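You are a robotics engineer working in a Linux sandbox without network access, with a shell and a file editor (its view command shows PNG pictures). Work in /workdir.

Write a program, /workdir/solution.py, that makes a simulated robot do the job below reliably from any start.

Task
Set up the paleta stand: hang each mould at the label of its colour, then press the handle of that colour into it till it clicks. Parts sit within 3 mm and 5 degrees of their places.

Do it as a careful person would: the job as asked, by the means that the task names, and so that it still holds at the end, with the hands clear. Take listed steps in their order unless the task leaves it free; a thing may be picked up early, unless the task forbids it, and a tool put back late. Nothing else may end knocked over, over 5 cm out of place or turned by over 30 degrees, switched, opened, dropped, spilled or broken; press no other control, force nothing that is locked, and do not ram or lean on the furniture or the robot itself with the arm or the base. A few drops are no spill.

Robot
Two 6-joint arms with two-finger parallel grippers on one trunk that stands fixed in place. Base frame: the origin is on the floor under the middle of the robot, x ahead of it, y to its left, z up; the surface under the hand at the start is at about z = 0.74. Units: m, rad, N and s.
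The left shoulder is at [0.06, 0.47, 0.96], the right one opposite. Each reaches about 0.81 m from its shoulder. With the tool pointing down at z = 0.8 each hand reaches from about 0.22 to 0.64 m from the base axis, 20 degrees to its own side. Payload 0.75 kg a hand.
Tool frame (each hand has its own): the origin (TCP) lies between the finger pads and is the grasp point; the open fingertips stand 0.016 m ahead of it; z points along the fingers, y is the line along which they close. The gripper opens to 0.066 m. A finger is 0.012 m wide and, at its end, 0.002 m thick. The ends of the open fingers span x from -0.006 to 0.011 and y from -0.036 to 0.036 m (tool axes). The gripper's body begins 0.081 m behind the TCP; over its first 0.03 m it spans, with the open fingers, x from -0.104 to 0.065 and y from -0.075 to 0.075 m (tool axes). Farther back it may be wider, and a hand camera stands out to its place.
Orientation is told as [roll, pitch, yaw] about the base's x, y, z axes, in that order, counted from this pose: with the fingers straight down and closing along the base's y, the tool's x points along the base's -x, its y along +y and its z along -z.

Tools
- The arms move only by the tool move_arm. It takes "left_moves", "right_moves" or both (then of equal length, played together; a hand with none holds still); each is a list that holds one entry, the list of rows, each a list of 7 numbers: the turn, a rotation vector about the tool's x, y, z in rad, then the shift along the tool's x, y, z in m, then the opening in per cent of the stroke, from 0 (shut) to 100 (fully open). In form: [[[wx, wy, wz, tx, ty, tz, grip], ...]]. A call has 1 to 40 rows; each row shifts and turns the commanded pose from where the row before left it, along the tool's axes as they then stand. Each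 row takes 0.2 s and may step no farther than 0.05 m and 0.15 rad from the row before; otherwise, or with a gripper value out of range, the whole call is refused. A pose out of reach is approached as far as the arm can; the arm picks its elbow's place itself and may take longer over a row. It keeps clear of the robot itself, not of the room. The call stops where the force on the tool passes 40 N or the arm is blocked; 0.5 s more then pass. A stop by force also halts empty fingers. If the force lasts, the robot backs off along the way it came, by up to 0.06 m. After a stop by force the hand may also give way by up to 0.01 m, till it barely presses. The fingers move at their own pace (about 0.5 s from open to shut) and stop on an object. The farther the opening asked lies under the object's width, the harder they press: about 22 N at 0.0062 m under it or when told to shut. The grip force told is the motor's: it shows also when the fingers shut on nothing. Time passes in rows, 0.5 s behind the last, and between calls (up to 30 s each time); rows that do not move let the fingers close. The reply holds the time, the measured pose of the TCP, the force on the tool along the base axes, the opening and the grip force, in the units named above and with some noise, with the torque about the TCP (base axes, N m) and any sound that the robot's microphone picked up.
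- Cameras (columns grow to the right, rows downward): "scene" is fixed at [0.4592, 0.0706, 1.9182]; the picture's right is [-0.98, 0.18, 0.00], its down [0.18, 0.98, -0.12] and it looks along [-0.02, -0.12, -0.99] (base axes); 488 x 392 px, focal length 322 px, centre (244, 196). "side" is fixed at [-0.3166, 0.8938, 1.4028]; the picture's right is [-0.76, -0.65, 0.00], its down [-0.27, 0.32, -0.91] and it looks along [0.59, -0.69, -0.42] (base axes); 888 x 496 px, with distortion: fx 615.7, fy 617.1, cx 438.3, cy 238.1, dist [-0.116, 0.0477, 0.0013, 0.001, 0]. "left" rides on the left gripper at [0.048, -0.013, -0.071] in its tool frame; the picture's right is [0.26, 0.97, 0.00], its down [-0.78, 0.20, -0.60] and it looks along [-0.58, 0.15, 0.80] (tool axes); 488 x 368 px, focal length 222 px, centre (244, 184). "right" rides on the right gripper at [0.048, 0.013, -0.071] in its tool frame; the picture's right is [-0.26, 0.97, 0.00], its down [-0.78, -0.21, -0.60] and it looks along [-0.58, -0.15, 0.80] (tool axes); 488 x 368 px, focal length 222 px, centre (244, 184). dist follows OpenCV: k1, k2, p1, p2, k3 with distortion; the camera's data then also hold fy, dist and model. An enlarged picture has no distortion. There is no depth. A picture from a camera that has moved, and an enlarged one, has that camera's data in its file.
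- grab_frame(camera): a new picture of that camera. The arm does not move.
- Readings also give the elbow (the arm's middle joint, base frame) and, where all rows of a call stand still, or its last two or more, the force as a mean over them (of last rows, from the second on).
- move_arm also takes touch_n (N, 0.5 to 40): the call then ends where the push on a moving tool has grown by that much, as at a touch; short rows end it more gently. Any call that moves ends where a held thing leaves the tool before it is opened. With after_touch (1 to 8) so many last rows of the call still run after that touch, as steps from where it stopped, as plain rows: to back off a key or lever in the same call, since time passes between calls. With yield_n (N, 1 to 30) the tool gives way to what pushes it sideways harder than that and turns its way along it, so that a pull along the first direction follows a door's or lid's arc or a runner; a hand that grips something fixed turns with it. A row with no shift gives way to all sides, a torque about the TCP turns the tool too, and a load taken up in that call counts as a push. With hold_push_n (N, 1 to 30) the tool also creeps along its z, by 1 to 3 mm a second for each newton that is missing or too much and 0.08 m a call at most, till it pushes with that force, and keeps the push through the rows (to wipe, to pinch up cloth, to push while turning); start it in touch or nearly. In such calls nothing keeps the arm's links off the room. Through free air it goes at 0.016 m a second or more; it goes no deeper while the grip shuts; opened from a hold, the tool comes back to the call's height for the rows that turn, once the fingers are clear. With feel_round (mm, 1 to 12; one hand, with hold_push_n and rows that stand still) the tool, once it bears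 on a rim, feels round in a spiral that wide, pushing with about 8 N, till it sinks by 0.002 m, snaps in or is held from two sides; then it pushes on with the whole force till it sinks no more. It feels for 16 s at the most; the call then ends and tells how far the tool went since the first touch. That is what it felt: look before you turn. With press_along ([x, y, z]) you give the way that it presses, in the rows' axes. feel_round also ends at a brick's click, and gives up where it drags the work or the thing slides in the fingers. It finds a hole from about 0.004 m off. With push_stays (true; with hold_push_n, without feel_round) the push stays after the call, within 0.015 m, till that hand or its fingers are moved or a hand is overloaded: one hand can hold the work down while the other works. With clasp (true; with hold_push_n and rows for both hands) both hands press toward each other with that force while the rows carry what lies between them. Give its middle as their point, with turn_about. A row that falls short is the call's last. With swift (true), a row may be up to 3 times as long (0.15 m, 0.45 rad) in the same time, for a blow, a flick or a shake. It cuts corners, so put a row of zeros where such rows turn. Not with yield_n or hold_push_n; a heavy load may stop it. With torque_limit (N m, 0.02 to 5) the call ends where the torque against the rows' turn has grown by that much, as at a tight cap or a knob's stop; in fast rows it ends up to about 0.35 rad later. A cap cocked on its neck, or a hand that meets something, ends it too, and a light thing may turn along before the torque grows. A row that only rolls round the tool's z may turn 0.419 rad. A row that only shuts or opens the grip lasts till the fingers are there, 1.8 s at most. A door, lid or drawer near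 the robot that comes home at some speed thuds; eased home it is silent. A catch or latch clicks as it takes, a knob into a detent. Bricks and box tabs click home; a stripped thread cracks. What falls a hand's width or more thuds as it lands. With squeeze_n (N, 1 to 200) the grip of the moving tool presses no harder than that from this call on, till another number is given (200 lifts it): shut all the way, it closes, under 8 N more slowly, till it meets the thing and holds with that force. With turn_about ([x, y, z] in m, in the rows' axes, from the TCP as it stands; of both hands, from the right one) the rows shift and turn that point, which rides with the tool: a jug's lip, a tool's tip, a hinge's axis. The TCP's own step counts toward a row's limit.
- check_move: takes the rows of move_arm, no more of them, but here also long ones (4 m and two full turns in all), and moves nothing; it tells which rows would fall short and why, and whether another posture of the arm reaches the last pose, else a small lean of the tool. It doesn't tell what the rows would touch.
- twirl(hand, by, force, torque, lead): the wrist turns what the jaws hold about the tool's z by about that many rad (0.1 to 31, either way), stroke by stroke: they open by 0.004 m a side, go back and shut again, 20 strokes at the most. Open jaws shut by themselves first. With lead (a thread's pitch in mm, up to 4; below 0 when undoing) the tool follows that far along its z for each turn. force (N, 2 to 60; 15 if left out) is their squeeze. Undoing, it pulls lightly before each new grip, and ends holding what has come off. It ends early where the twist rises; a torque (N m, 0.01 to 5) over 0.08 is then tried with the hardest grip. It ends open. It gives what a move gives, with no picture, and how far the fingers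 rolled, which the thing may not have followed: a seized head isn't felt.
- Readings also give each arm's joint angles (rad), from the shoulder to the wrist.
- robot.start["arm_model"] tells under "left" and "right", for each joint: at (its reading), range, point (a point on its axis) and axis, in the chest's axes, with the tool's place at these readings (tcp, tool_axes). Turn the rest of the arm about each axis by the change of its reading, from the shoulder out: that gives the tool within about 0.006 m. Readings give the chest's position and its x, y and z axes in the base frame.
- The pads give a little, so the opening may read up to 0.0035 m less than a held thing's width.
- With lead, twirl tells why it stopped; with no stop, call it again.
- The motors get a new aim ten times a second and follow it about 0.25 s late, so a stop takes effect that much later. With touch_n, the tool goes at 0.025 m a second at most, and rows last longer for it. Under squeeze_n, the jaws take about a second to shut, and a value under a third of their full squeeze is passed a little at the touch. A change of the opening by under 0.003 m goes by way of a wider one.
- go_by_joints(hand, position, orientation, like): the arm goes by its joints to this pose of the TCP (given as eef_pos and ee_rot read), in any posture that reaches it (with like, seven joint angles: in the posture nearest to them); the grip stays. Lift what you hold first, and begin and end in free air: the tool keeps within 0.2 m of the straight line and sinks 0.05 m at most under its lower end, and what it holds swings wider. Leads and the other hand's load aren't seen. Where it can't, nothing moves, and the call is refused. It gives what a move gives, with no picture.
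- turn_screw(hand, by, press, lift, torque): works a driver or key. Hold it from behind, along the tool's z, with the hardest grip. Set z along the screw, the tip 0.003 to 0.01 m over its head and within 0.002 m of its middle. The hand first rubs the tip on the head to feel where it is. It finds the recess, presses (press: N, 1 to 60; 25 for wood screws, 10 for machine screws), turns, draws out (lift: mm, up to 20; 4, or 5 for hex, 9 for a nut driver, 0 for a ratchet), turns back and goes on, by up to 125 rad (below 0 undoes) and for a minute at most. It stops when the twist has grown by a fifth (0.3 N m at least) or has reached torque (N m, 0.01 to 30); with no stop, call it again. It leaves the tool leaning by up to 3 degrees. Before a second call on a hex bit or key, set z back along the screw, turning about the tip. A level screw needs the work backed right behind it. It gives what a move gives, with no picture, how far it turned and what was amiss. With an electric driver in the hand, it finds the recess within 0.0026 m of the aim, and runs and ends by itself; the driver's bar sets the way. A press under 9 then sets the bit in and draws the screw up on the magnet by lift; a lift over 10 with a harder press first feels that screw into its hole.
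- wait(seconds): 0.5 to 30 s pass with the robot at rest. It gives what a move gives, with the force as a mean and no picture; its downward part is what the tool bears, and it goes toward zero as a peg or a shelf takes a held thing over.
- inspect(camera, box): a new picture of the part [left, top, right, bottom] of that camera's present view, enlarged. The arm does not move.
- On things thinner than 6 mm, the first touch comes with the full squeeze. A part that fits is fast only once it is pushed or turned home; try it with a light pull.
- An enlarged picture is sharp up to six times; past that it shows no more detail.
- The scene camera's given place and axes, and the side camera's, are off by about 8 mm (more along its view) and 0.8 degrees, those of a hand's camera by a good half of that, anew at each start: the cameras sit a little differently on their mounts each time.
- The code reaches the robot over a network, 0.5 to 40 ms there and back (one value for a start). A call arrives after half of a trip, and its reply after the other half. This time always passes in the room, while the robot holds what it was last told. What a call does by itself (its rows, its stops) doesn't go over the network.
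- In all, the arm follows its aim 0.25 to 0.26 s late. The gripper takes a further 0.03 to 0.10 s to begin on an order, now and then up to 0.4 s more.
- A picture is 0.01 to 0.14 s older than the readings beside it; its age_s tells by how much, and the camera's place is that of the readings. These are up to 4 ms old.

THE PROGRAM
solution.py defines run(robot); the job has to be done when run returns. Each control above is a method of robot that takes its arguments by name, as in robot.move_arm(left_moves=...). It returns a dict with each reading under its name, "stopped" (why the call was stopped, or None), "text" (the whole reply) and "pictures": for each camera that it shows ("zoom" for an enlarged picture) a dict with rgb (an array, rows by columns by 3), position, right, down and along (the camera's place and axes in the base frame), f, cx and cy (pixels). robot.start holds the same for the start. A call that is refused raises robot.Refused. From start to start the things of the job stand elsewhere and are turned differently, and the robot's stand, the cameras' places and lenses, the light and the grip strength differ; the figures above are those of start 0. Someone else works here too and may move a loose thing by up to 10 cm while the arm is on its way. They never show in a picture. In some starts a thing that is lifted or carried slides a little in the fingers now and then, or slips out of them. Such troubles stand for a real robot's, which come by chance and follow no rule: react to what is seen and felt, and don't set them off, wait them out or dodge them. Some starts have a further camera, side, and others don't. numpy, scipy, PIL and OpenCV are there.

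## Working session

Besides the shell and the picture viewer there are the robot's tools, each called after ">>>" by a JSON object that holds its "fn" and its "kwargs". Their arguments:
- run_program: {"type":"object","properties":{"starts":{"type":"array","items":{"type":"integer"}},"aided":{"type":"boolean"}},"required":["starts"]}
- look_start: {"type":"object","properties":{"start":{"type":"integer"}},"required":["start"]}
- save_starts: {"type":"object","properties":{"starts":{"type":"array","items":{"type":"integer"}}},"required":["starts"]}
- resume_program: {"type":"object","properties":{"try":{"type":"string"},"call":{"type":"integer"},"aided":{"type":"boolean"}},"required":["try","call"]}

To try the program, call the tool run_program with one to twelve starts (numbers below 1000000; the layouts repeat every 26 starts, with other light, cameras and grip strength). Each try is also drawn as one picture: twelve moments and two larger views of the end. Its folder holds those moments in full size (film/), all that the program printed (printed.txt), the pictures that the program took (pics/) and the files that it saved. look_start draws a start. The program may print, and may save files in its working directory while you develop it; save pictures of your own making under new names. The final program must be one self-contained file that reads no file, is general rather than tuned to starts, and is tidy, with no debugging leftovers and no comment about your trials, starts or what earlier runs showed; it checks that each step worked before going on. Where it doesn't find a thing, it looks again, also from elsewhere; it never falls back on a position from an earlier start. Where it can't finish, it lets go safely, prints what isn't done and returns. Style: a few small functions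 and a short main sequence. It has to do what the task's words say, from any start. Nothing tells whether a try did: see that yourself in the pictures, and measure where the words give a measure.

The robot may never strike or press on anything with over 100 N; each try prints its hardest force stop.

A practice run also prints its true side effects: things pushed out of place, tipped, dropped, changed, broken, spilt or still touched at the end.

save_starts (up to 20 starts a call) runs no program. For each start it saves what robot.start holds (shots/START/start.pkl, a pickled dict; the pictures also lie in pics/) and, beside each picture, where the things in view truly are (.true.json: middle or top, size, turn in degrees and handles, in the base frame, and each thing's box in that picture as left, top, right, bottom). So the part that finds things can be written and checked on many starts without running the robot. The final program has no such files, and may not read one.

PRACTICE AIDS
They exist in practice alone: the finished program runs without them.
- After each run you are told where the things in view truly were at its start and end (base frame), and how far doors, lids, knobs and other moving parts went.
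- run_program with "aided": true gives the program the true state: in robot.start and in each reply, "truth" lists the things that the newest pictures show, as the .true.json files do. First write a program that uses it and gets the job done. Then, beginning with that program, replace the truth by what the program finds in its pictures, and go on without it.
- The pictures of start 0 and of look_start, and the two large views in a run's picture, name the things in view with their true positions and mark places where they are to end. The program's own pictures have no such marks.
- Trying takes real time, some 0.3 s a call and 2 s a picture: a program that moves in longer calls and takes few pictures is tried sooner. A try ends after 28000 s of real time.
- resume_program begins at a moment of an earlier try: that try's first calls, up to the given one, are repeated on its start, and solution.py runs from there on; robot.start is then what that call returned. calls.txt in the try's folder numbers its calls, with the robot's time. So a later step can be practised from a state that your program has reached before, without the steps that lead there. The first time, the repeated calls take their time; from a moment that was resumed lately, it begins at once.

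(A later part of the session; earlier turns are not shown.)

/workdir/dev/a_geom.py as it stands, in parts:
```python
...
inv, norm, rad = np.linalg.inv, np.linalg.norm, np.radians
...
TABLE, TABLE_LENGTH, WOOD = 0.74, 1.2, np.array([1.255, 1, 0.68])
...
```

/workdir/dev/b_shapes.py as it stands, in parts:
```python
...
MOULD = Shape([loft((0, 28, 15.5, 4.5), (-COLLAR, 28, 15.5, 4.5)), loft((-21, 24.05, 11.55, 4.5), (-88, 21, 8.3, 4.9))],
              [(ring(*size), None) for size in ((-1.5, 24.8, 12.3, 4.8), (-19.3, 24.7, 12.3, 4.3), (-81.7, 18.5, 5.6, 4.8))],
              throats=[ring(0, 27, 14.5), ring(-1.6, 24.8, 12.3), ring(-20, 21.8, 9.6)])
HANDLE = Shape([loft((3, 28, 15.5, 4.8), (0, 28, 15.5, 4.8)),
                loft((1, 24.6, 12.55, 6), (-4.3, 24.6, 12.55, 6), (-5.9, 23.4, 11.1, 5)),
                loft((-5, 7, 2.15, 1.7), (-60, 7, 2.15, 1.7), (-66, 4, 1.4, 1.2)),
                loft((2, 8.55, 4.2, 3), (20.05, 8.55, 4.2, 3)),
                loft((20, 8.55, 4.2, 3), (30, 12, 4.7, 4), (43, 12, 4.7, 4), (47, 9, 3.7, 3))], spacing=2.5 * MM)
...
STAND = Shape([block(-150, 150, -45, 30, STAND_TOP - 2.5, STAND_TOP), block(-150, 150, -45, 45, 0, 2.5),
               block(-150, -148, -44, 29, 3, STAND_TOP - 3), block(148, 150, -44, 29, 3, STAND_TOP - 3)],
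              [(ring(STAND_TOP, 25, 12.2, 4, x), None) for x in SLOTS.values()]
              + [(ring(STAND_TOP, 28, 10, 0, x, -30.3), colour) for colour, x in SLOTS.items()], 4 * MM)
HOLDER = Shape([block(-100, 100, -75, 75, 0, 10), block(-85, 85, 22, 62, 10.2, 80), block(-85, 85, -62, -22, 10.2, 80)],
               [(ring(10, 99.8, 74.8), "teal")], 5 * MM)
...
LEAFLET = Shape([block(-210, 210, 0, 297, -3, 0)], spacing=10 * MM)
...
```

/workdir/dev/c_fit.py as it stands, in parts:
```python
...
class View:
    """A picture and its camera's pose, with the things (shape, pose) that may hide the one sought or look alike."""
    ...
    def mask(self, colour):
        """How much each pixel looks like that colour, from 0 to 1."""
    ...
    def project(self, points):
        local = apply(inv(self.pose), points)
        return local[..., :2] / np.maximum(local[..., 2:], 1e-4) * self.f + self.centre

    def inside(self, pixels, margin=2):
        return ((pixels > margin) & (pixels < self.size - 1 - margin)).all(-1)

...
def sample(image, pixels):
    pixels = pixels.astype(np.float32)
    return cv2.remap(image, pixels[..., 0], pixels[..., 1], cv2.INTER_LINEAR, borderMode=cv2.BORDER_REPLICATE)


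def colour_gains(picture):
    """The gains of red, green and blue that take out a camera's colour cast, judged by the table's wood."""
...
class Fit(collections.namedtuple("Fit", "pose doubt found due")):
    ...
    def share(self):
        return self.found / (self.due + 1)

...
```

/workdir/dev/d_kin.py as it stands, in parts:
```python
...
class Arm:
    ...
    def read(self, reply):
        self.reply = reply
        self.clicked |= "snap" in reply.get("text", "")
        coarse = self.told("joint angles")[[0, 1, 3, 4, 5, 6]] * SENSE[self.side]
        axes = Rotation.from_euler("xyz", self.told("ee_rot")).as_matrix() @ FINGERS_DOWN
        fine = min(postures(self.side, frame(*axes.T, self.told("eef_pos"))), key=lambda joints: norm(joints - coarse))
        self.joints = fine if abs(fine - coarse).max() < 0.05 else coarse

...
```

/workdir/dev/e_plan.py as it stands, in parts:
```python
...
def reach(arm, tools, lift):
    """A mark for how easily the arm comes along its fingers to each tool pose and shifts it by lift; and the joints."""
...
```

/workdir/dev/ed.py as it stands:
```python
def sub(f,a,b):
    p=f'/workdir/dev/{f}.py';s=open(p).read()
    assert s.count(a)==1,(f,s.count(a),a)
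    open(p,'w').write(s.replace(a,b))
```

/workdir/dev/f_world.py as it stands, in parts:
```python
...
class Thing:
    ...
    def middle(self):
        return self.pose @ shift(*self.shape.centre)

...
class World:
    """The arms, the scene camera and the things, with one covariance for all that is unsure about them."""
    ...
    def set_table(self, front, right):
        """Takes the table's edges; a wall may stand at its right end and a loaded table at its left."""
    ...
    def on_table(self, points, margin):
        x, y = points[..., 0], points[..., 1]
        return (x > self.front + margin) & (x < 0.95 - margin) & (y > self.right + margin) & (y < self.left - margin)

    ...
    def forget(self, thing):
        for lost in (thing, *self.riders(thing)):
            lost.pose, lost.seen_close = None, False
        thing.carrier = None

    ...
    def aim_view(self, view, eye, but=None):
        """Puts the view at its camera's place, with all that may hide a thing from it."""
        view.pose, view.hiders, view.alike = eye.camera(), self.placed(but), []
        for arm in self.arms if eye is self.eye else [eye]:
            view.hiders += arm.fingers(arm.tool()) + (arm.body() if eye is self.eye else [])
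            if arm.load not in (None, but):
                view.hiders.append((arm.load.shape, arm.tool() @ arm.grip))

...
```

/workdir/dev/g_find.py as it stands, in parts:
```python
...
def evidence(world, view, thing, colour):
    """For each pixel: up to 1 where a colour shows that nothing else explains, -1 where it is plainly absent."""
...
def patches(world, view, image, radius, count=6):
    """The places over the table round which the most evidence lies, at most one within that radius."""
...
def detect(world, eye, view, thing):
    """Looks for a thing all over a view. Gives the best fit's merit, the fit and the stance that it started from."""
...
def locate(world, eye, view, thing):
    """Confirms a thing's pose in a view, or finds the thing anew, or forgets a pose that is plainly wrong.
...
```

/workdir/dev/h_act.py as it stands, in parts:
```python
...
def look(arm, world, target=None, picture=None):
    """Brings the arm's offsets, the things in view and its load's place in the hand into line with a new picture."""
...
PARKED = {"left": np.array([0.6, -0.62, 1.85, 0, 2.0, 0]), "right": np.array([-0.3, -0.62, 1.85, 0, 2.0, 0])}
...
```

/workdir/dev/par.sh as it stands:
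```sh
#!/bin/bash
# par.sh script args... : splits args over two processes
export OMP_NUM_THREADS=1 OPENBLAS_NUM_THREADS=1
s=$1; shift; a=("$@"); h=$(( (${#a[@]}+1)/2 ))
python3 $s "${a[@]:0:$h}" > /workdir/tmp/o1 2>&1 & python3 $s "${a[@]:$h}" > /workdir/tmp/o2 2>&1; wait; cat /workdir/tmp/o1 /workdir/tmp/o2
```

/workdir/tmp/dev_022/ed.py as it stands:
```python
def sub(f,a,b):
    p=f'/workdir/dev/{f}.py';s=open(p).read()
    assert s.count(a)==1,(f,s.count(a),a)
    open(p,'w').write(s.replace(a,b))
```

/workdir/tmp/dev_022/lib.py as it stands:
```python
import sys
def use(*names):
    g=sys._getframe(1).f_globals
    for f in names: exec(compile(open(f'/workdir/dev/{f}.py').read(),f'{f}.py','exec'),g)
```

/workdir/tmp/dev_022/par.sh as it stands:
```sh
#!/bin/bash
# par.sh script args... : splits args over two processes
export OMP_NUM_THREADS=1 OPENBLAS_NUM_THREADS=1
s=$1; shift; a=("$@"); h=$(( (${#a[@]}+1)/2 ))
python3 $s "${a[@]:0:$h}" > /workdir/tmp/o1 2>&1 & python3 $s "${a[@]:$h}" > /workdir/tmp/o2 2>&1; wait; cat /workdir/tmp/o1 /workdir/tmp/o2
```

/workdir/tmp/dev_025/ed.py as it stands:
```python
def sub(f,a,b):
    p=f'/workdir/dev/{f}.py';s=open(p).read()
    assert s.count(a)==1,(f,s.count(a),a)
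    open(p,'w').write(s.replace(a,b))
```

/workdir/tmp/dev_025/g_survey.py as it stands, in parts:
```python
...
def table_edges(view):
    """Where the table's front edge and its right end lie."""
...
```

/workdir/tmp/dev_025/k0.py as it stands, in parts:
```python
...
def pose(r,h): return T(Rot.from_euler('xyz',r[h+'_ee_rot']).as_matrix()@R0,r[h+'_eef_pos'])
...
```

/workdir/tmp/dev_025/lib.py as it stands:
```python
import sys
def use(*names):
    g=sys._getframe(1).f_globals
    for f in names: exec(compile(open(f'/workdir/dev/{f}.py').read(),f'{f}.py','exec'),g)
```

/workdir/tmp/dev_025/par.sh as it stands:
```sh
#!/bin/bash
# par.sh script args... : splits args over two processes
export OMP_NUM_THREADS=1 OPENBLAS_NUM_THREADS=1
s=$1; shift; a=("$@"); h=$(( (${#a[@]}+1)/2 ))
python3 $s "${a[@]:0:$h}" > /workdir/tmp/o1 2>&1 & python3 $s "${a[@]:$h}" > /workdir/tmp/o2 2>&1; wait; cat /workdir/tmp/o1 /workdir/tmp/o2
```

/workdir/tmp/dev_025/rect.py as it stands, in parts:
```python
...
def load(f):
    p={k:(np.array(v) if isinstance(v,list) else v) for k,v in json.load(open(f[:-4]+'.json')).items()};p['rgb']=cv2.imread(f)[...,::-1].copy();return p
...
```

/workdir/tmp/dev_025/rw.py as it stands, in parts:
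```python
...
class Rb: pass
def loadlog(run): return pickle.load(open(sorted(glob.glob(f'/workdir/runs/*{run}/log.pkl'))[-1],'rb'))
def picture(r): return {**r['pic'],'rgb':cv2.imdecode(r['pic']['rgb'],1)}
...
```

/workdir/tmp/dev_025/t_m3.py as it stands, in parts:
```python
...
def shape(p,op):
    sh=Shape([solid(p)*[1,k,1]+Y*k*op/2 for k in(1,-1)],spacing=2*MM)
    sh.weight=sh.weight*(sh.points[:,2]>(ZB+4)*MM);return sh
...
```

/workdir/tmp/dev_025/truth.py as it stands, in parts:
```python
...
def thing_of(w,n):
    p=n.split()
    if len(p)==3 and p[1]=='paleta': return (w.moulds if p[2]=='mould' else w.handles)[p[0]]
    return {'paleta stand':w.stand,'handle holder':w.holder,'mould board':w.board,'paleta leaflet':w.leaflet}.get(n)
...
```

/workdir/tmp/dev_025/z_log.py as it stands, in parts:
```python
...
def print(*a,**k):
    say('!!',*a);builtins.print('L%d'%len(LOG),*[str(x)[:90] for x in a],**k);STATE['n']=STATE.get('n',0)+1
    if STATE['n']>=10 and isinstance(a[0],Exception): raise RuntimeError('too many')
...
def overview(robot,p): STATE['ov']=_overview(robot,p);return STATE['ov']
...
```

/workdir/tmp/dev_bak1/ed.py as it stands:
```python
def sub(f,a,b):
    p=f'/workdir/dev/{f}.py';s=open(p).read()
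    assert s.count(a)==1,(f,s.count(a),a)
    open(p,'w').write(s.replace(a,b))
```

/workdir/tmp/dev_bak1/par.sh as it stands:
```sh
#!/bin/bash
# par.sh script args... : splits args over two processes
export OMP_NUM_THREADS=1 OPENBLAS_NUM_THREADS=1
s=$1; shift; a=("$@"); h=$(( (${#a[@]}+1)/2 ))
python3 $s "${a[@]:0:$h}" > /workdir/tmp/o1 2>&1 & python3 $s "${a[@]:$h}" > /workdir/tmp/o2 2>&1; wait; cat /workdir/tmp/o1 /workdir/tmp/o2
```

View /workdir/tmp/a.png

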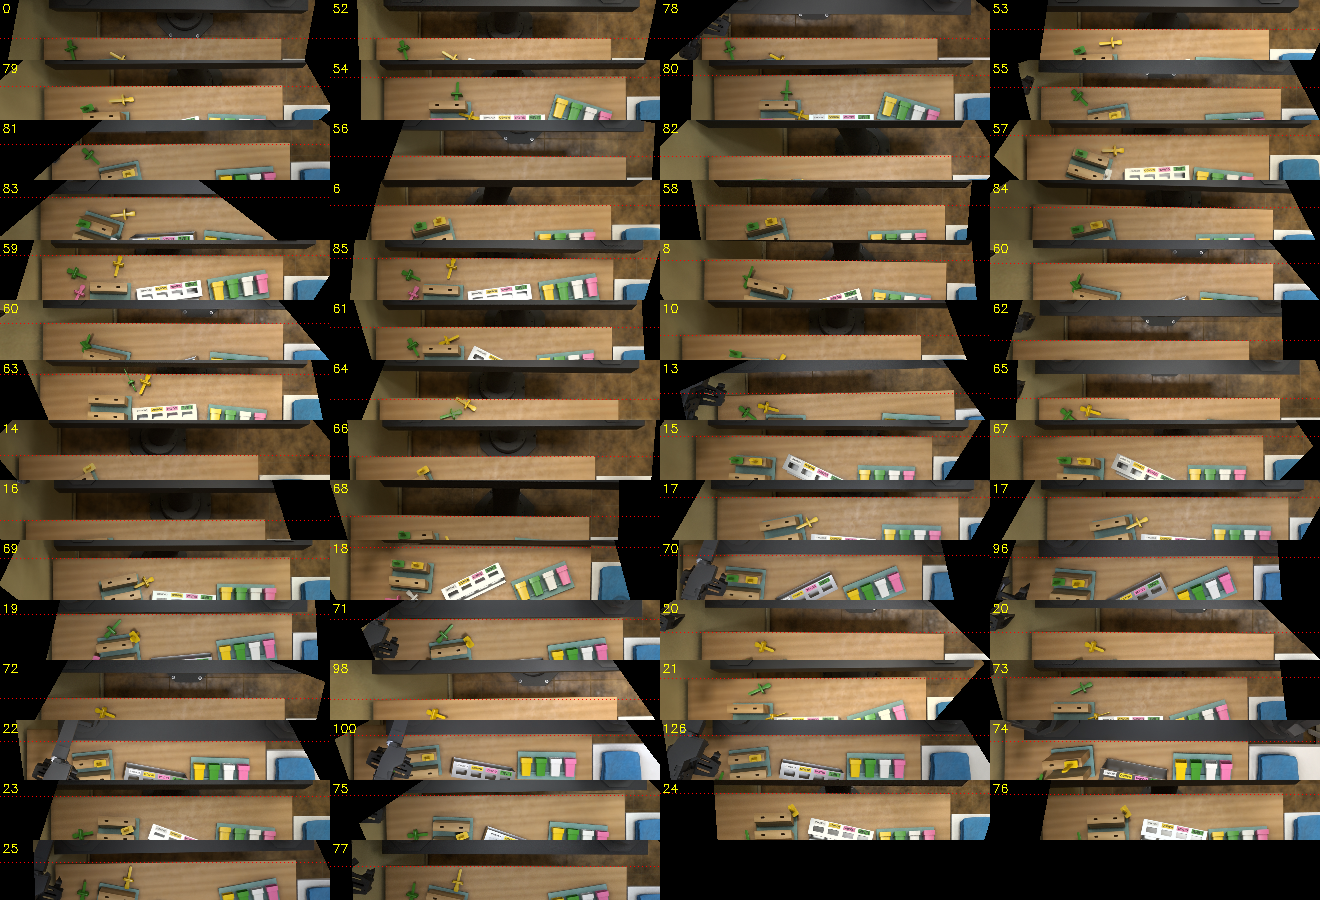

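```bash
cd /workdir/dev; cat > t_edge2.py <<'EOF'
exec(open('/workdir/dev/rw.py').read())
import glob
np.set_printoptions(precision=2,suppress=True,linewidth=220)
P=[(s,{**p,'rgb':cv2.imdecode(p['rgb'],1)}) for s,p in pickle.load(open('/workdir/tmp/ovs.pkl','rb'))]
fr={}
for s,p in P: fr.setdefault(s%26,[]).append(table_edges(View(p,gains=colour_gains(p))))
fr={k:np.median(v,0) for k,v in fr.items()}
P2=[(int(d.split('/')[-1]),pickle.load(open(d+'/start.pkl','rb'))['pictures']['scene']) for d in glob.glob('/workdir/shots/*')]
for name,S in (('overview',P),('start',P2)):
    M=[]
    for s,p in S:
        v=View(p,gains=colour_gains(p));xs, ys = np.arange(0.15, 0.8, 0.005), np.arange(-0.9, 0.75, 0.005)
        rgb=sample(v.rgb,v.project(np.stack(np.broadcast_arrays(xs[:, None], ys, TABLE), -1)))+.03
        w=np.median((rgb[..., 0] - rgb[..., 2])[:, abs(ys + 0.1) < 0.45], axis=1);w/=np.percentile(w,75);f=fr[s%26][0]
        e=np.array(table_edges(v))-fr[s%26]
        M.append([s,w[xs<f-.03].max(initial=0),w[(xs>f+.03)&(xs<f+.06)].max(),*e])
    M=np.array(M);print(name,'floor worst',M[np.argsort(-M[:,1])[:5]].tolist().__repr__()[:0],M[np.argsort(-M[:,1])[:5],:2].ravel(),'table worst',M[np.argsort(M[:,2])[:5]][:,[0,2]].ravel())
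    print('  front err',M[np.argsort(-abs(M[:,3]))[:6]][:,[0,3]].ravel(),' right err',M[np.argsort(-abs(M[:,4]))[:6]][:,[0,4]].ravel())
EOF
python3 t_edge2.py; cat truth.py
```

```text
overview floor worst  [18.    0.81  6.    0.65 62.    0.55 24.    0.53 78.    0.53] table worst [83.    0.97 77.    1.   96.    1.   81.    1.   22.    1.  ]
  front err [ 18.    -0.04  98.     0.02  20.    -0.02  20.    -0.02 100.    -0.02 126.    -0.02]  right err [74.   -0.04 69.   -0.03 22.    0.02 58.    0.02 14.   -0.02 13.    0.02]
start floor worst  [204.     0.84  18.     0.8  263.     0.76 243.     0.67   6.     0.63] table worst [272.     0.24 264.     0.4  297.     0.5  234.     0.65   4.     0.7 ]
  front err [297.     0.07 280.     0.06  12.     0.06  20.     0.04   2.     0.04  18.    -0.04]  right err [255.     0.25 209.     0.07   5.    -0.05 260.     0.04 298.     0.04 285.    -0.04]
def true_pose(t):
    n=t['name'];c=np.array(t['centre']);R=turn(Z*rad(t['yaw']));tilt=t['tilt']
    if 'mould' in n and 'board' not in n: return shift(*c)@R@turn(X*rad(tilt))@shift(0,0,.044)
    if 'paleta handle' in n:
        if tilt>60 and c[2]>.7625 and tilt>107: return shift(*c)@R@turn(Y*rad(tilt))@shift(0,0,.0095)
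        return shift(*c)@R@turn(-X*rad(tilt))@shift(0,0,.0095)
    if 'leaflet' in n: return shift(c[0],c[1],TABLE)@R@shift(0,-.096,0)@turn(X*rad(60))
    return shift(c[0],c[1],TABLE)@R
def thing_of(w,n):
    p=n.split()
    if len(p)==3 and p[1]=='paleta': return (w.moulds if p[2]=='mould' else w.handles)[p[0]]
    return {'paleta stand':w.stand,'handle holder':w.holder,'mould board':w.board,'paleta leaflet':w.leaflet}.get(n)
def truth_world(w,things):
    for t in things:
        th=thing_of(w,t['name'])
        if th is not None: th.pose=true_pose(t)
```

```bash
cd /workdir/dev; sed -i 's/w=np.median((rgb\[..., 0\] - rgb\[..., 2\])\[/w=np.median(((rgb[..., 0] - rgb[..., 2]) * rgb[..., 1])[/' t_edge2.py; python3 t_edge2.py | grep worst
```

```text
overview floor worst  [18.    0.64  6.    0.31 62.    0.27 98.    0.26 78.    0.26] table worst [83.    0.98 21.    1.01 98.    1.01 78.    1.01 73.    1.02]
start floor worst  [204.     0.73  18.     0.66 263.     0.57 243.     0.36   6.     0.35] table worst [272.     0.12 264.     0.27 297.     0.35 234.     0.53 253.     0.57]
```

```bash
cd /workdir/dev; python3 - <<'EOF'
from ed import sub
sub('g_survey','np.arange(0.15, 0.8, 0.005), np.arange(-0.9, 0.75, 0.005)','np.arange(0.19, 0.8, 0.005), np.arange(-0.9, 0.75, 0.005)')
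sub('g_survey','''    warmth = np.median((rgb[..., 0] - rgb[..., 2])[:, abs(ys + 0.1) < 0.45], axis=1)
    front = xs[(warmth > 0.7 * np.percentile(warmth, 75)).argmax()]''','''    woody = np.median(((rgb[..., 0] - rgb[..., 2]) * rgb[..., 1])[:, abs(ys + 0.1) < 0.45], axis=1)
    front = xs[(woody > 0.6 * np.percentile(woody, 75)).argmax()]''')
sub('i_main','''    view = View(overview(world.robot, picture), world.eye.pose)
''','''    gains = colour_gains(picture)
    view = View(overview(world.robot, picture), world.eye.pose, gains)
''')
sub('i_main','View(picture), world.leaflet)','View(picture, gains=gains), world.leaflet)')
sub('h_act','view = View(picture or arm.picture())','view = View(picture or arm.picture(), gains=arm.gains)')
sub('d_kin','''        self.told_mount = self.mount = inv''','''        self.gains = colour_gains(robot.start["pictures"][side])
        self.told_mount = self.mount = inv''')
sub('z_log','mount=arm and arm.mount))','mount=arm and arm.mount,gains=arm.gains if arm else None))')
sub('rw',"View(picture(r),r['cam'])","View(picture(r),r['cam'],r['gains'] if r.get('gains') is not None else 1 if r['side'] else colour_gains(picture(r)))")
EOF
cat > t_det2.py <<'EOF'
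exec(open('/workdir/dev/rw.py').read());use('truth')
import json,os
OV=pickle.load(open('/workdir/tmp/ovs.pkl','rb'))
_accept=World.accept;F={}
def accept(self,eye,thing,found): F[thing]=found;_accept(self,eye,thing,found)
World.accept=accept
def truths(lay):
    T={}
    for s in [lay]+[s for s in range(200,299) if s%26==lay]:
        for t in json.load(open(f'/workdir/shots/{s}/pics/000_scene.true.json')): T.setdefault(t['name'],t)
    return T.values()
for i in map(int,sys.argv[1:]):
    s,p=OV[i];p={**p,'rgb':cv2.imdecode(p['rgb'],1)};rb=Rb();rb.start=pickle.load(open(f'/workdir/shots/0/start.pkl','rb'));rb.start['pictures']['scene']=p
    g=colour_gains(p) if os.environ.get('WB','1')=='1' else 1
    w=World(rb);v=View(p,gains=g);w.set_table(*table_edges(v));out=[];k=488/v.size[0]
    small={**p,'rgb':cv2.resize(p['rgb'],None,fx=k,fy=k,interpolation=cv2.INTER_AREA),**{q:p[q]*k for q in('f','cx','cy')}}
    for a in w.arms: a.joints=PARKED[a.side]
    tr={thing_of(w,t['name']):t for t in truths(s%26)};F.clear()
    locate(w,w.eye,View(small,gains=g),w.leaflet)
    for k in range(2):
      for t in w.things[1:]:
        if t.pose is None: locate(w,w.eye,v,t)
    e0=0;tot=[]
    for t in w.things:
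        n=''.join(x[0] for x in t.name.split()) if ' ' in t.name else t.name[:2]
        if t.pose is None: out.append(n+':NONE');continue
        f=F[t];o='%s:%.2f'%(n,f.share());tot.append(f.share())
        if t in tr:
            e=(t.middle()[:3,3]-tr[t]['centre'])*1000
            if t is w.stand: e0=e*[1,1,0]
            e=e-e0;tl=np.degrees(np.arccos(t.pose[2,2]))
            if t is w.leaflet:
                if norm(e[:2])>45: o+='(%d %d)'%(*e[:2],)
            elif norm(e[:2])>15 or abs(e[2])>8 or abs(tl-tr[t]['tilt'])>12: o+='(%d %d %d t%d/%d)'%(*e,tl,tr[t]['tilt'])
        if len(o)>7: out.append(o)
    print(s,'%.2f'%np.mean(tot),' '.join(out),flush=True)
EOF
python3 -c "
import json;d=json.load(open('/workdir/shots/200/pics/000_scene.true.json'));print(type(d), str(d)[:400])"
```

```text
<class 'dict'> {'time_s': 0.0, 'things': [{'name': 'paleta stand', 'centre': [0.383, -0.163, 0.779], 'size': [0.3, 0.09, 0.078], 'yaw': -64.0, 'tilt': 0, 'foot_top_z': [0.74, 0.818], 'box': [219, 190, 310, 303]}, {'name': 'green paleta mould', 'centre': [0.379, 0.14, 0.765], 'size': [0.056, 0.031, 0.088], 'yaw': -68.0, 'tilt': 90, 'foot_top_z': [0.75, 0.781], 'box': [344, 182, 380, 209]}, {'name': 'pink paleta m
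```

```bash
cd /workdir/dev; sed -i "s#000_scene.true.json')): T#000_scene.true.json'))['things']: T#" t_det2.py; time ./par.sh t_det2.py $(seq 0 57) > /workdir/tmp/det_wb1.txt; cat /workdir/tmp/det_wb1.txt | cut -c1-200
```

```text
Still running in the background as job /tmp/bash_jobs.1000/df829ede4421 (pid 12230).
```

```bash
cat /tmp/bash_jobs.1000/df829ede4421/rc /tmp/bash_jobs.1000/df829ede4421/stderr; cat /workdir/tmp/o1 /workdir/tmp/o2 | cut -c1-200
```

```text
0

real	14m32.372s
user	28m4.666s
sys	0m6.768s
13 0.95 
14 0.94 
15 0.96 ph:0.94(-1 0 2 t104/90)
16 0.95 
17 0.94 
18 0.94 wh:NONE
19 0.92 wh:0.89(0 0 2 t103/90)
20 0.93 ph:0.97(-4 2 6 t111/92)
21 0.96 
22 0.94 wm:NONE gh:NONE wh:NONE
0 0.94 
10 0.95 gh:0.98(-1 -5 -10 t11/12)
100 0.93 gh:NONE
126 0.93 
17 0.94 
20 0.93 ph:0.97(-4 2 6 t111/92)
23 0.96 
24 0.95 
25 0.93 le:0.99(-46 15)
6 0.93 
70 0.95 
8 0.97 
52 0.95 
53 0.95 
54 0.93 
55 0.94 
56 0.93 
57 0.92 
58 0.94 
59 0.96 
60 0.95 
61 0.90 wm:NONE wh:NONE
62 0.93 gh:0.86(-5 1 9 t0/12)
63 0.94 
60 0.94 
64 0.94 
65 0.94 
66 0.92 yh:0.89(4 4 19 t1/4)
67 0.96 
68 0.94 wm:NONE wh:NONE
69 0.94 
71 0.93 
72 0.92 ph:0.95(1 -5 -8 t90/92) wh:0.93(-2 0 7 t110/82)
73 0.95 
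75 0.95 
76 0.93 
74 0.95 
77 0.92 
78 0.94 
79 0.94 
80 0.94 
81 0.92 
82 0.95 
83 0.93 
84 0.95 
85 0.95 
96 0.94 
98 0.93 
```

```bash
cd /workdir/dev; WB=0 ./par.sh t_det2.py 5 9 31 39; for r in 027_start61 032_start68; do grep -m1 SURVEY ../runs/$r/log.txt | cut -c1-400; done; python3 - <<'EOF'
exec(open('/workdir/dev/rw.py').read())
OV=pickle.load(open('/workdir/tmp/ovs.pkl','rb'));ims=[]
for i in (5,9,31,39):
    s,p=OV[i];p={**p,'rgb':cv2.imdecode(p['rgb'],1)};g=colour_gains(p);v=View(p,gains=g);print(s,g)
    pts=np.stack(np.meshgrid(np.arange(-.7,.45,.00175),np.arange(.25,.75,.00175),TABLE+.02),-1)[:,:,0][...,[1,0,2]];px=v.project(pts)
    ims.append(np.hstack([sample(v.rgb,px),np.repeat(sample(v.mask('white'),px)[...,None],3,2)]))
cv2.imwrite('/workdir/tmp/a.png',(np.vstack(ims)[...,::-1]*255).astype('u1'))
EOF
```

```text
18 0.94 wh:NONE
22 0.94 wm:NONE gh:NONE wh:NONE
61 0.90 wm:NONE wh:NONE
68 0.94 wm:NONE wh:NONE
L0 SURVEY [le 113/113 m113] [st 456/507 m416] [ho 176/226 m135] [bo 315/339 m297] [gm 82/91 m76] [pm 84/95 m77] [ym 79/90 m72] [wm 50/117 m-5] [gh 103/117 m89] [ph 127/130 m129] [yh 85/87 m76] [wh 35/116 m-31] [wm 50/117 m-5] [wh 35/116 m-31]
L0 SURVEY [le 51/54 m48] [st 496/506 m487] [ho 200/227 m178] [bo 331/337 m326] [gm 93/94 m95] [pm 91/94 m91] [ym 93/94 m96] [wm 42/93 m0] [gh 60/60 m60] [ph 112/117 m112] [yh 81/95 m72] [wh 39/127 m-30] [wm 42/93 m0] [wh 39/127 m-30]
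18 [1.01 1.   0.95]
22 [1.   1.   1.01]
61 [1.   1.   0.98]
68 [1.04 1.   0.95]
```

View /workdir/tmp/a.png

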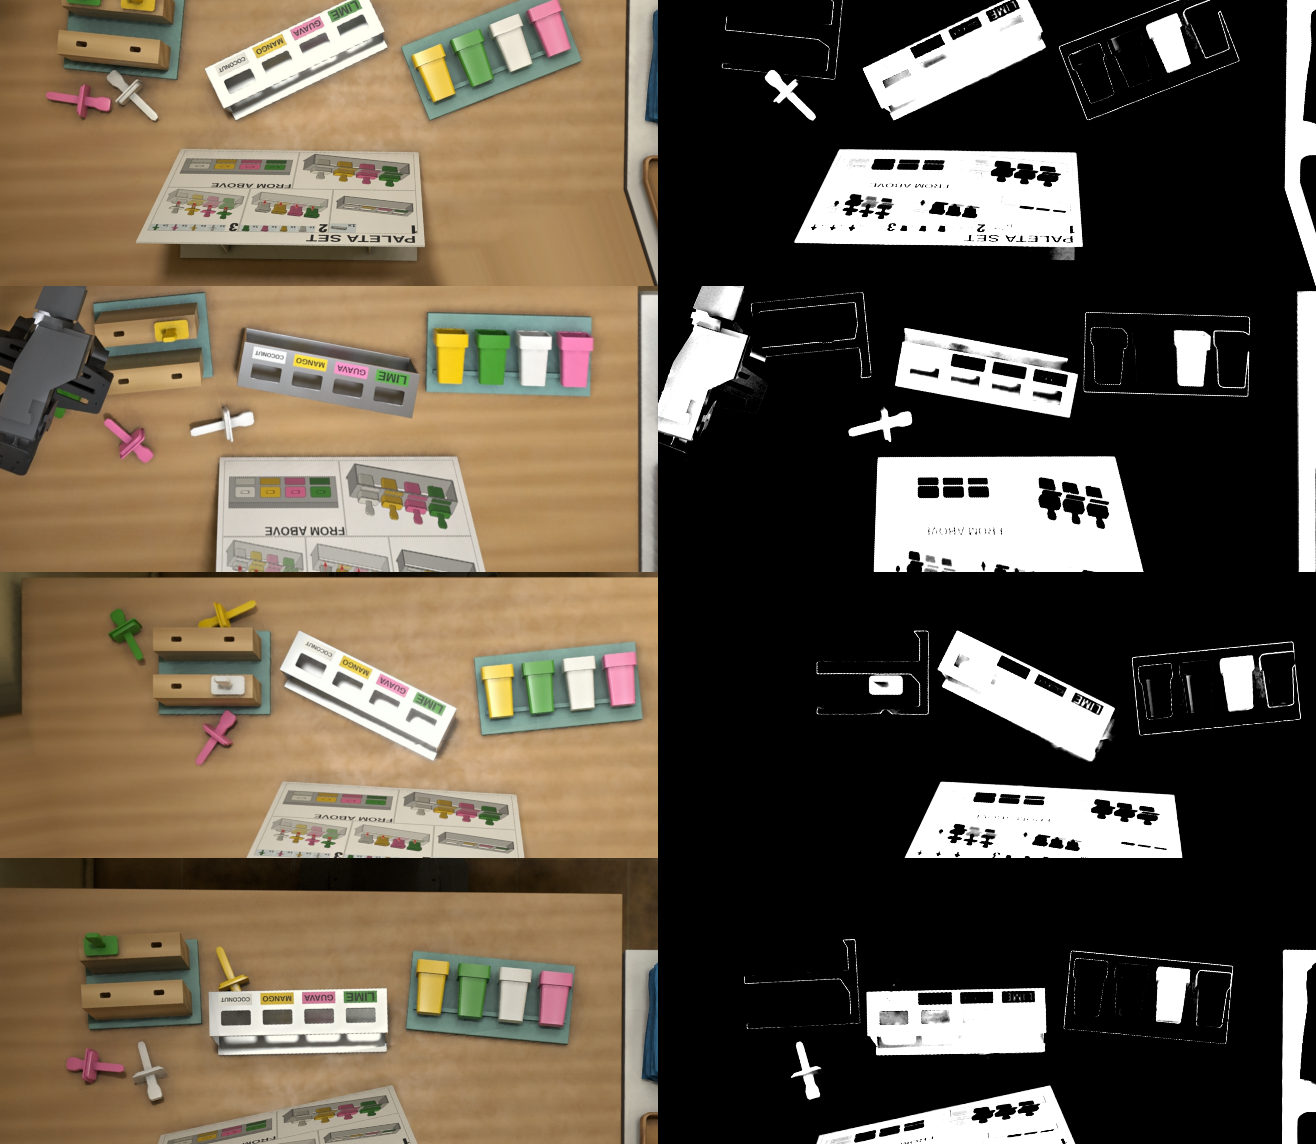

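```bash
cd /workdir/dev; cat > t_ev2.py <<'EOF'
exec(open('/workdir/dev/rw.py').read())
ims=[]
for run in ('025_start18','025_start22','027_start61','032_start68'):
    L=loadlog(run);r=L[0];rb=Rb();rb.start=pickle.load(open('/workdir/shots/0/start.pkl','rb'));w=World(rb);w.set_table(*r['table']);w.eye.pose=r['cam']
    for t in w.things: t.pose=r['poses'][t.name]
    for a in w.arms: a.joints=PARKED[a.side]
    p=picture(r);v=View(p,r['cam'],colour_gains(p));t=w.handles['white'];t.pose=None;w.moulds['white'].pose=None;w.aim_view(v,w.eye,t)
    e=evidence(w,v,t,'white');im=(v.rgb*120).astype('u1');im[...,0]+=(e.clip(0)*135).astype('u1');im[...,2]+=((abs(e+.15)<.01)*80).astype('u1')
    for k,s in enumerate(patches(w,v,e,t.shape.radius)): q=v.project(s).astype(int);cv2.putText(im,str(k),tuple(q.tolist()),0,v.size[0]/800,(0,255,0),3)
    ims.append(cv2.resize(im,(640,514),interpolation=cv2.INTER_AREA))
cv2.imwrite('/workdir/tmp/a.png',np.vstack([np.hstack(ims[:2]),np.hstack(ims[2:])])[...,::-1])
EOF
python3 t_ev2.py
```

```text
(no output)
```

View /workdir/tmp/a.png

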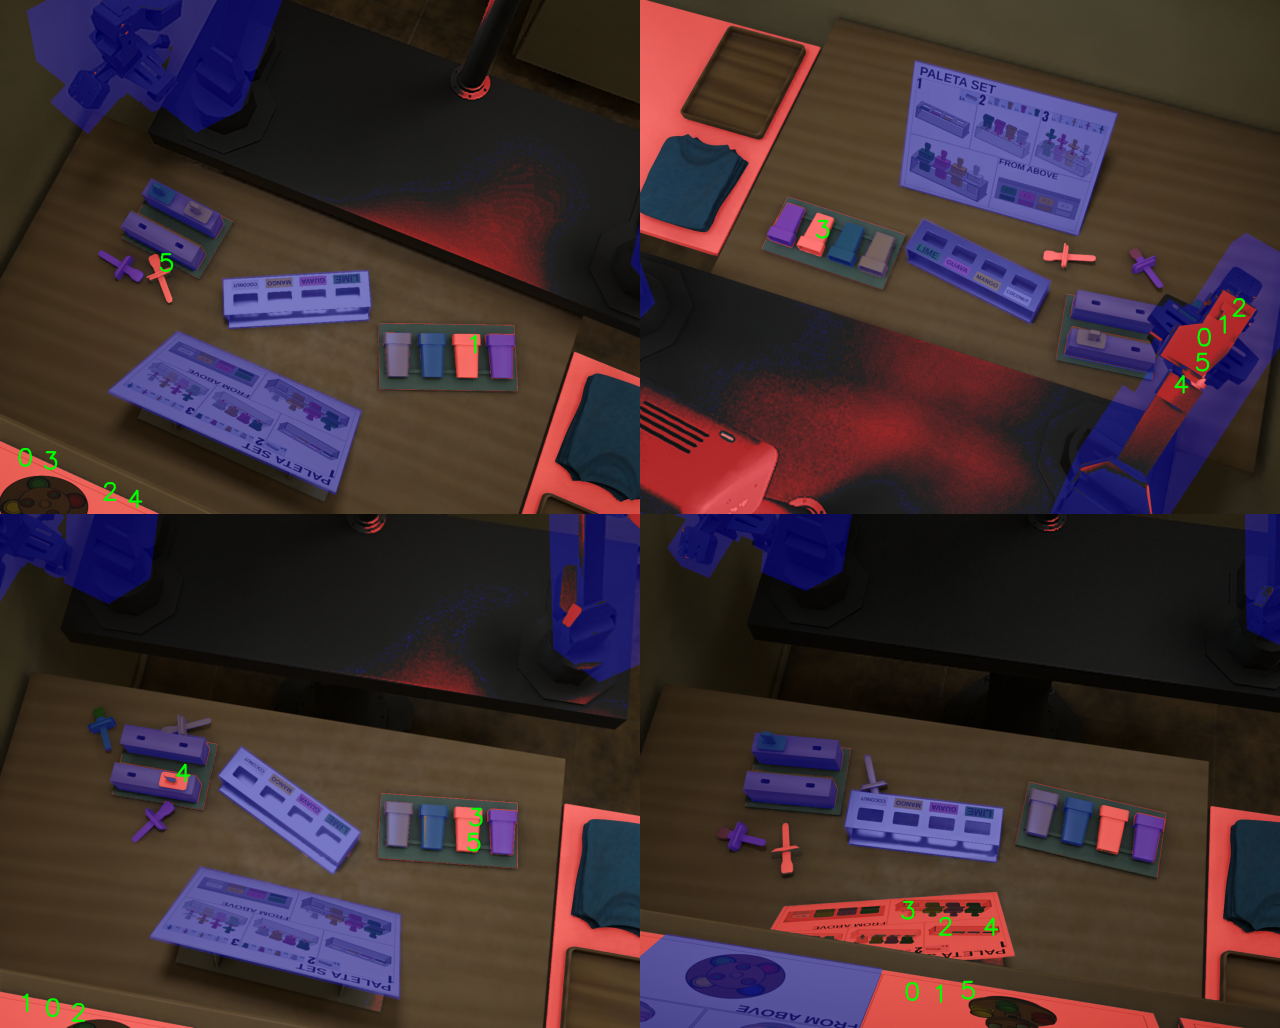

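```bash
cd /workdir/dev; cat > t_le.py <<'EOF'
exec(open('/workdir/dev/rw.py').read())
import json
D={}
for d in sorted(glob.glob('/workdir/runs/03[23]_start*')+glob.glob('/workdir/runs/02[567]_start*')):
    try: L=pickle.load(open(d+'/log.pkl','rb'))
    except Exception: continue
    s=int(d.split('start')[1]);o=[]
    for r in (L[0],L[-1]):
        P=r['poses']['leaflet'];o.append('-' if P is None else '%d,%d,%d'%(*(P[:2,3]*1000),np.degrees(np.arctan2(P[1,0],P[0,0]))))
    D.setdefault(s%26,[]).append('%d: %s'%(s,o[0])+('' if o[0][:2]==o[1][:2] else '>'+o[1]))
for k in sorted(D):
    T={}
    for s in [k]+[s for s in range(200,299) if s%26==k]:
        for c in ('scene','left','right','side'):
            for f in glob.glob(f'/workdir/shots/{s}/pics/000_{c}.true.json'):
                for t in json.load(open(f))['things']: T.setdefault(t['name'],t)
    t=T.get('paleta leaflet');print(k,t and (t['centre'][:2],t['yaw']),'st',T['paleta stand']['centre'][:2],' | '.join(D[k]))
EOF
python3 t_le.py
```

```text
0 None st [0.503, -0.073] 0: 681,-24,-85 | 52: 688,-25,-85 | 78: 683,-36,-85
1 ([0.731, -0.007], -89.0) st [0.49, -0.039] 53: 642,-17,-89>638,-15,-89 | 79: 634,-8,-89
2 ([0.672, -0.035], -82.0) st [0.448, 0.0] 54: 581,-48,-82>578,-49,-82 | 80: 565,-44,-81
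3 ([0.718, -0.012], -78.0) st [0.498, -0.004] 55: 617,-43,-78 | 81: 602,-31,-77
4 None st [0.559, 0.007] 56: 670,-31,-94 | 82: -
5 ([0.679, -0.105], -98.0) st [0.419, -0.099] 57: 585,-82,-98 | 83: 580,-72,-97
6 ([0.734, -0.022], -92.0) st [0.51, -0.043] 6: 632,-24,-91 | 58: 635,-11,-92 | 84: 637,-23,-93
7 ([0.672, -0.057], -100.0) st [0.403, -0.06] 59: 582,-48,-99 | 85: 575,-41,-100
8 ([0.719, -0.024], -92.0) st [0.495, -0.048] 8: 611,-15,-92 | 60: 600,-21,-91 | 60: 600,-21,-91
9 ([0.724, -0.008], -93.0) st [0.473, -0.056] 61: 626,-3,-93
10 None st [0.584, -0.136] 10: 676,-190,-89 | 62: 683,-198,-89
11 ([0.672, -0.031], -100.0) st [0.419, -0.058] 63: 576,-18,-100
12 None st [0.553, 0.013] 64: 676,32,-93
13 ([0.76, -0.034], -98.0) st [0.551, -0.01] 13: 641,-4,-96 | 65: 653,-35,-97
14 ([0.76, -0.148], -103.0) st [0.529, -0.142] 14: 660,-136,-102 | 66: 664,-116,-102
15 ([0.66, -0.061], -87.0) st [0.408, -0.116] 15: 552,-67,-87 | 67: 560,-66,-86
16 None st [0.546, -0.157] 16: 700,-200,-77>694,-201,-77 | 68: 829,-417,-90
17 ([0.672, -0.024], -104.0) st [0.439, 0.003] 17: 566,9,-103 | 17: 566,9,-103>570,7,-103 | 69: 581,-1,-102
18 ([0.637, -0.164], -90.0) st [0.383, -0.163] 18: 526,-169,-90>531,-170,-90 | 70: 523,-166,-90 | 96: 527,-162,-89
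19 ([0.679, 0.028], -95.0) st [0.45, 0.013] 19: 559,28,-94>568,34,-94 | 71: 577,31,-94
20 None st [0.548, -0.041] 20: 634,-51,-99>642,-49,-99 | 20: 634,-51,-99>642,-50,-99 | 72: 656,-43,-99 | 98: 660,-28,-98
21 ([0.669, -0.195], -91.0) st [0.443, -0.167] 21: 572,-185,-90 | 73: 568,-207,-90
22 ([0.631, -0.118], -90.0) st [0.378, -0.145] 22: 534,-110,-89 | 100: 519,-118,-89>522,-120,-89 | 126: 524,-122,-89 | 74: 524,-141,-90
23 ([0.68, 0.032], -82.0) st [0.444, -0.001] 23: 588,13,-81 | 75: 570,26,-80
24 ([0.672, -0.003], -92.0) st [0.424, 0.01] 24: 573,-3,-91 | 76: 578,-4,-90
25 ([0.725, 0.033], -92.0) st [0.499, 0.002] 25: 597,50,-90>605,44,-91 | 77: 615,38,-92
```

```bash
cd /workdir/dev; python3 - <<'EOF'
from ed import sub
sub('f_world','(x < 0.95 - margin)','(x < 0.75 - margin)')
sub('f_world','''    def on_table(self, points, margin):
''','''    def on_table(self, points, margin):
        """Whether these points are over the part of the table that the arms can reach."""
''')
sub('g_find','''    """The places over the table round which the most evidence lies, at most one within that radius."""
''','''    """The places over the table with the most evidence for a thing of that radius, leaving out much larger areas."""
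''')
sub('g_find','''    density = cv2.GaussianBlur(sample(image, pixels).clip(0) * view.inside(pixels), (0, 0), 0.3 * radius / 0.002)
''','''    flat = sample(image, pixels).clip(0) * view.inside(pixels)
    _, labels, sizes, _ = cv2.connectedComponentsWithStats(cv2.erode(np.uint8(flat > 0), np.ones((2, 2))))
    too_large = (labels > 0) & (sizes[labels, cv2.CC_STAT_AREA] * 0.002 ** 2 > 5 * radius ** 2)
    density = cv2.GaussianBlur(flat * ~too_large, (0, 0), 0.3 * radius / 0.002) * world.on_table(points, -radius)
''')
EOF
python3 t_ev2.py; python3 -c "
exec(open('/workdir/dev/rw.py').read());print(MOULD.radius,HANDLE.radius,LEAFLET.radius,STAND.radius,HOLDER.radius)"
cat > t_le2.py <<'EOF'
exec(open('/workdir/dev/rw.py').read())
for s in map(int,sys.argv[1:]):
    rb=Rb();rb.start=pickle.load(open(f'/workdir/shots/{s}/start.pkl','rb'));o=[]
    for side in (0,1):
        w=World(rb);a=w.arms[side];w.set_table(.19,-.72);v=View(rb.start['pictures'][a.side],gains=a.gains)
        m,f,st=detect(w,a,v,w.leaflet)
        o.append('-' if f is None else '%d/%d m%d %d,%d,%d'%(f.found,f.due,m,*(f.pose[:2,3]*1000),np.degrees(np.arctan2(f.pose[1,0],f.pose[0,0]))))
    print(s,s%26,' | '.join(o),flush=True)
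EOF
time ./par.sh t_le2.py $(seq 208 233)
```

```text
0.053499199740747606 0.05721660598113104 0.257205171021113 0.16138773187575317 0.13124404748406687
208 0 47/47 m47 706,-16,-80 | 40/42 m38 657,-23,-82
209 1 45/45 m45 676,-20,-91 | 55/65 m47 646,-11,-85
210 2 39/39 m39 572,-62,-84 | 81/86 m77 613,-57,-83
211 3 56/65 m50 629,-24,-83 | 62/62 m62 605,-45,-71
212 4 48/50 m47 708,-19,-86 | 52/57 m48 695,-42,-97
213 5 41/41 m41 619,-88,-101 | 47/47 m47 555,-98,-100
214 6 49/49 m49 635,1,-92 | 49/54 m45 645,-41,-88
215 7 43/44 m43 554,-29,-107 | 75/77 m72 566,-54,-97
216 8 42/43 m41 580,-30,-89 | 40/42 m38 607,-41,-91
217 9 38/42 m35 598,-19,-92 | 71/74 m69 622,-28,-93
218 10 15/20 m11 535,421,-175 | 76/93 m63 703,-218,-89
219 11 42/42 m42 578,-13,-97 | 36/36 m36 557,-3,-96
220 12 72/72 m72 648,71,-96 | 40/41 m39 613,53,-72
221 13 29/34 m24 626,14,-120 | 27/40 m17 687,-19,84
222 14 45/45 m45 662,-137,-99 | 44/48 m40 631,-92,-100
223 15 41/41 m41 567,-51,-81 | 43/43 m43 586,-61,-91
224 16 35/35 m35 671,-206,-74 | 87/89 m85 746,-207,-81
225 17 35/39 m31 542,5,-111 | 46/46 m46 579,-13,-100
226 18 70/70 m70 553,-127,-88 | 81/81 m81 528,-146,-88
227 19 67/68 m66 550,20,-95 | 74/74 m74 578,-1,-95
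228 20 43/45 m42 657,-24,-110 | 95/109 m83 694,-66,-95
229 21 35/35 m35 565,-191,-93 | 68/69 m67 582,-206,-89
230 22 73/76 m71 572,-101,-90 | 32/39 m26 797,-263,9
231 23 53/61 m46 599,22,-76 | 68/80 m58 617,-19,-78
232 24 56/57 m55 549,-13,-95 | 80/80 m80 570,7,-94
233 25 86/94 m80 668,55,-89 | 78/78 m78 602,51,-96
real	0m21.317s
user	0m38.373s
sys	0m0.864s
```

View /workdir/tmp/a.png

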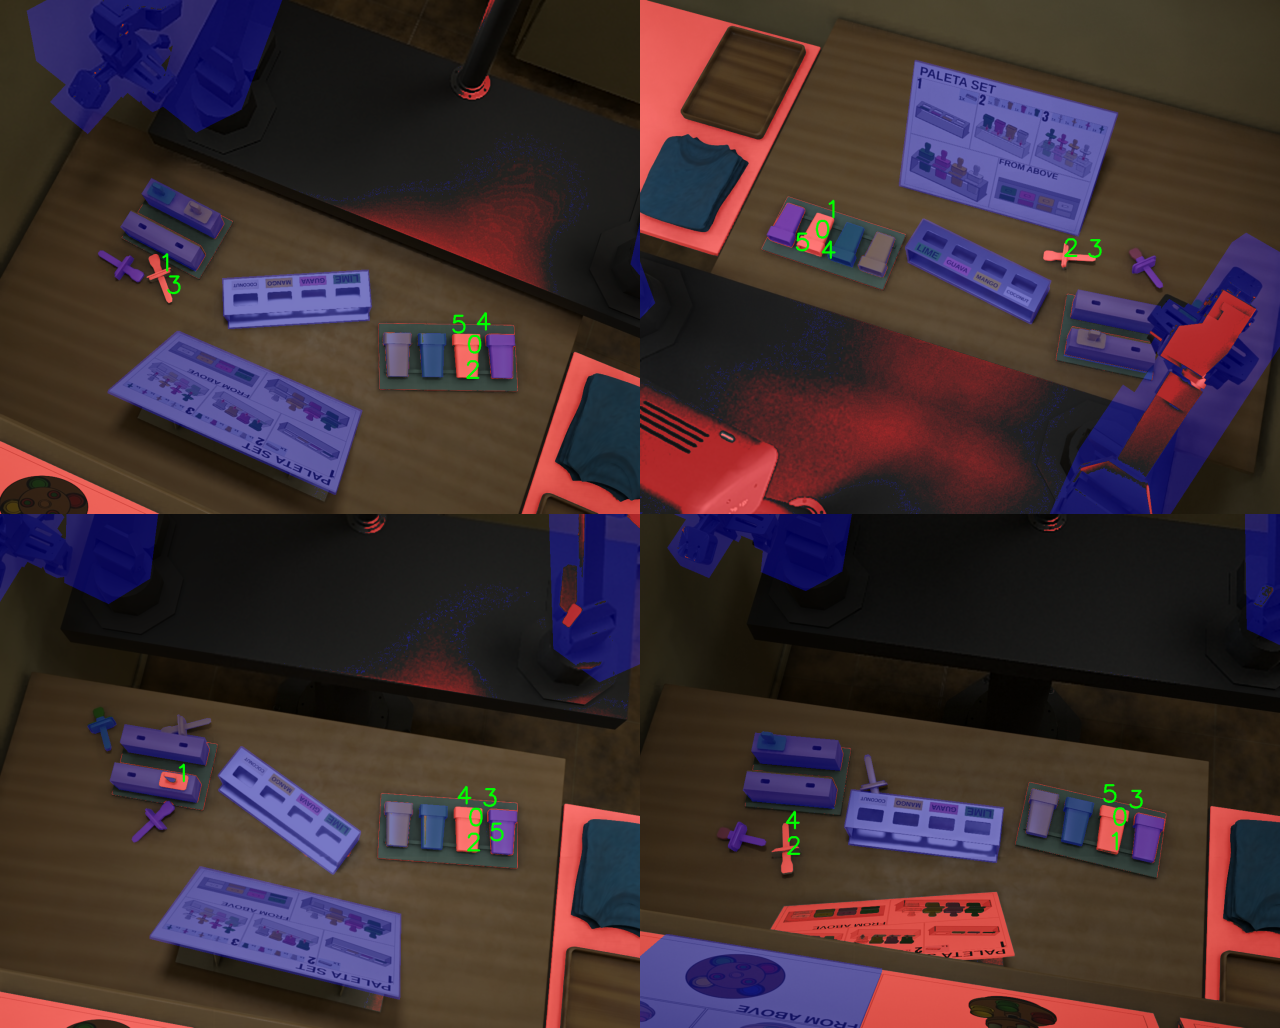

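```bash
cd /workdir/dev; python3 - <<'EOF'
from ed import sub
sub('i_main','''        look(arm, world, picture=world.robot.start["pictures"][arm.side])
''','''        view = look(arm, world, picture=world.robot.start["pictures"][arm.side])
        if world.leaflet.pose is None:
            locate(world, arm, view, world.leaflet)
''')
sub('g_find','''here.due > 30 and not thing.carrier:
        world.forget(thing)''','''here.due > 30 and not thing.carrier and thing is not world.leaflet:
        world.forget(thing)''')
EOF
grep -n "^## pick\|^!!" ../runs/033_start74/log.txt | cut -c1-150; grep -n "^L" ../runs/033_start74/log.txt | grep -A1 -B0 "xxxx"; python3 - <<'EOF'
import re
t=open('/workdir/runs/033_start74/log.txt').read().split('\n')
last=None
for l in t:
    if l.startswith('L'): last=l.split()[0]
    if l.startswith('## pick wm'): print(last,end=' ')
EOF
```

```text
14:## pick gm l-7 w46 p75^> [348.7 130.4 765.7]
41:## pick gm l-1 w56 p45^ [484.8 227.3 752.1]
71:## pick ym r-7 w56 p67^> [346.7  59.  764.9]
98:## pick ym r-1 w56 p37^ [ 534.8 -570.4  755.8]
127:## pick pm l-14 w46 p90v> [355.6 276.2 765.1]
154:## pick pm l-8 w56 p52v [525.2 265.9 752.2]
189:## pick wm l-46 w56 p90v> [352.9 204.1 765.1]
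215:## pick wm l-45 w56 p119^> [472.2 124.2 752. ]
240:## pick wm l-45 w56 p119^> [462.   47.9 752.2]
267:## pick wm l-46 w56 p112^> [460.8  49.  752.3]
292:## pick wm l-22 w56 p75^> [466.  125.1 752.3]
318:## pick wm r-8 w56 p90v> [281.  -87.5 752.5]
344:## pick wm r-3 w56 p45^ [ 547.6 -602.1  754. ]
377:## pick gh r-7 w9 p90v> [ 404.1 -615.4  757.8]
402:## pick gh r1 w9 p45^ [ 551.7 -513.5  764.7]
435:## pick ph r-8 w9 p90v> [ 490.6 -508.3  758.4]
460:## pick ph r1 w9 p45^ [ 578.6 -614.1  765.2]
494:## pick yh r2 w24 p0v [ 275.8 -421.1  817.4]
525:## pick wh r-11 w24 p105v> [ 466.4 -341.7  758.7]
552:## pick wh r-6 w24 p52^ [ 435.6 -608.3  757.9]
554:!! the right arm fell short
558:## pick wh r-8 w24 p52^ [ 436.4 -610.   759.3]
L61 L70 L79 L88 L97 L106 L115 
```

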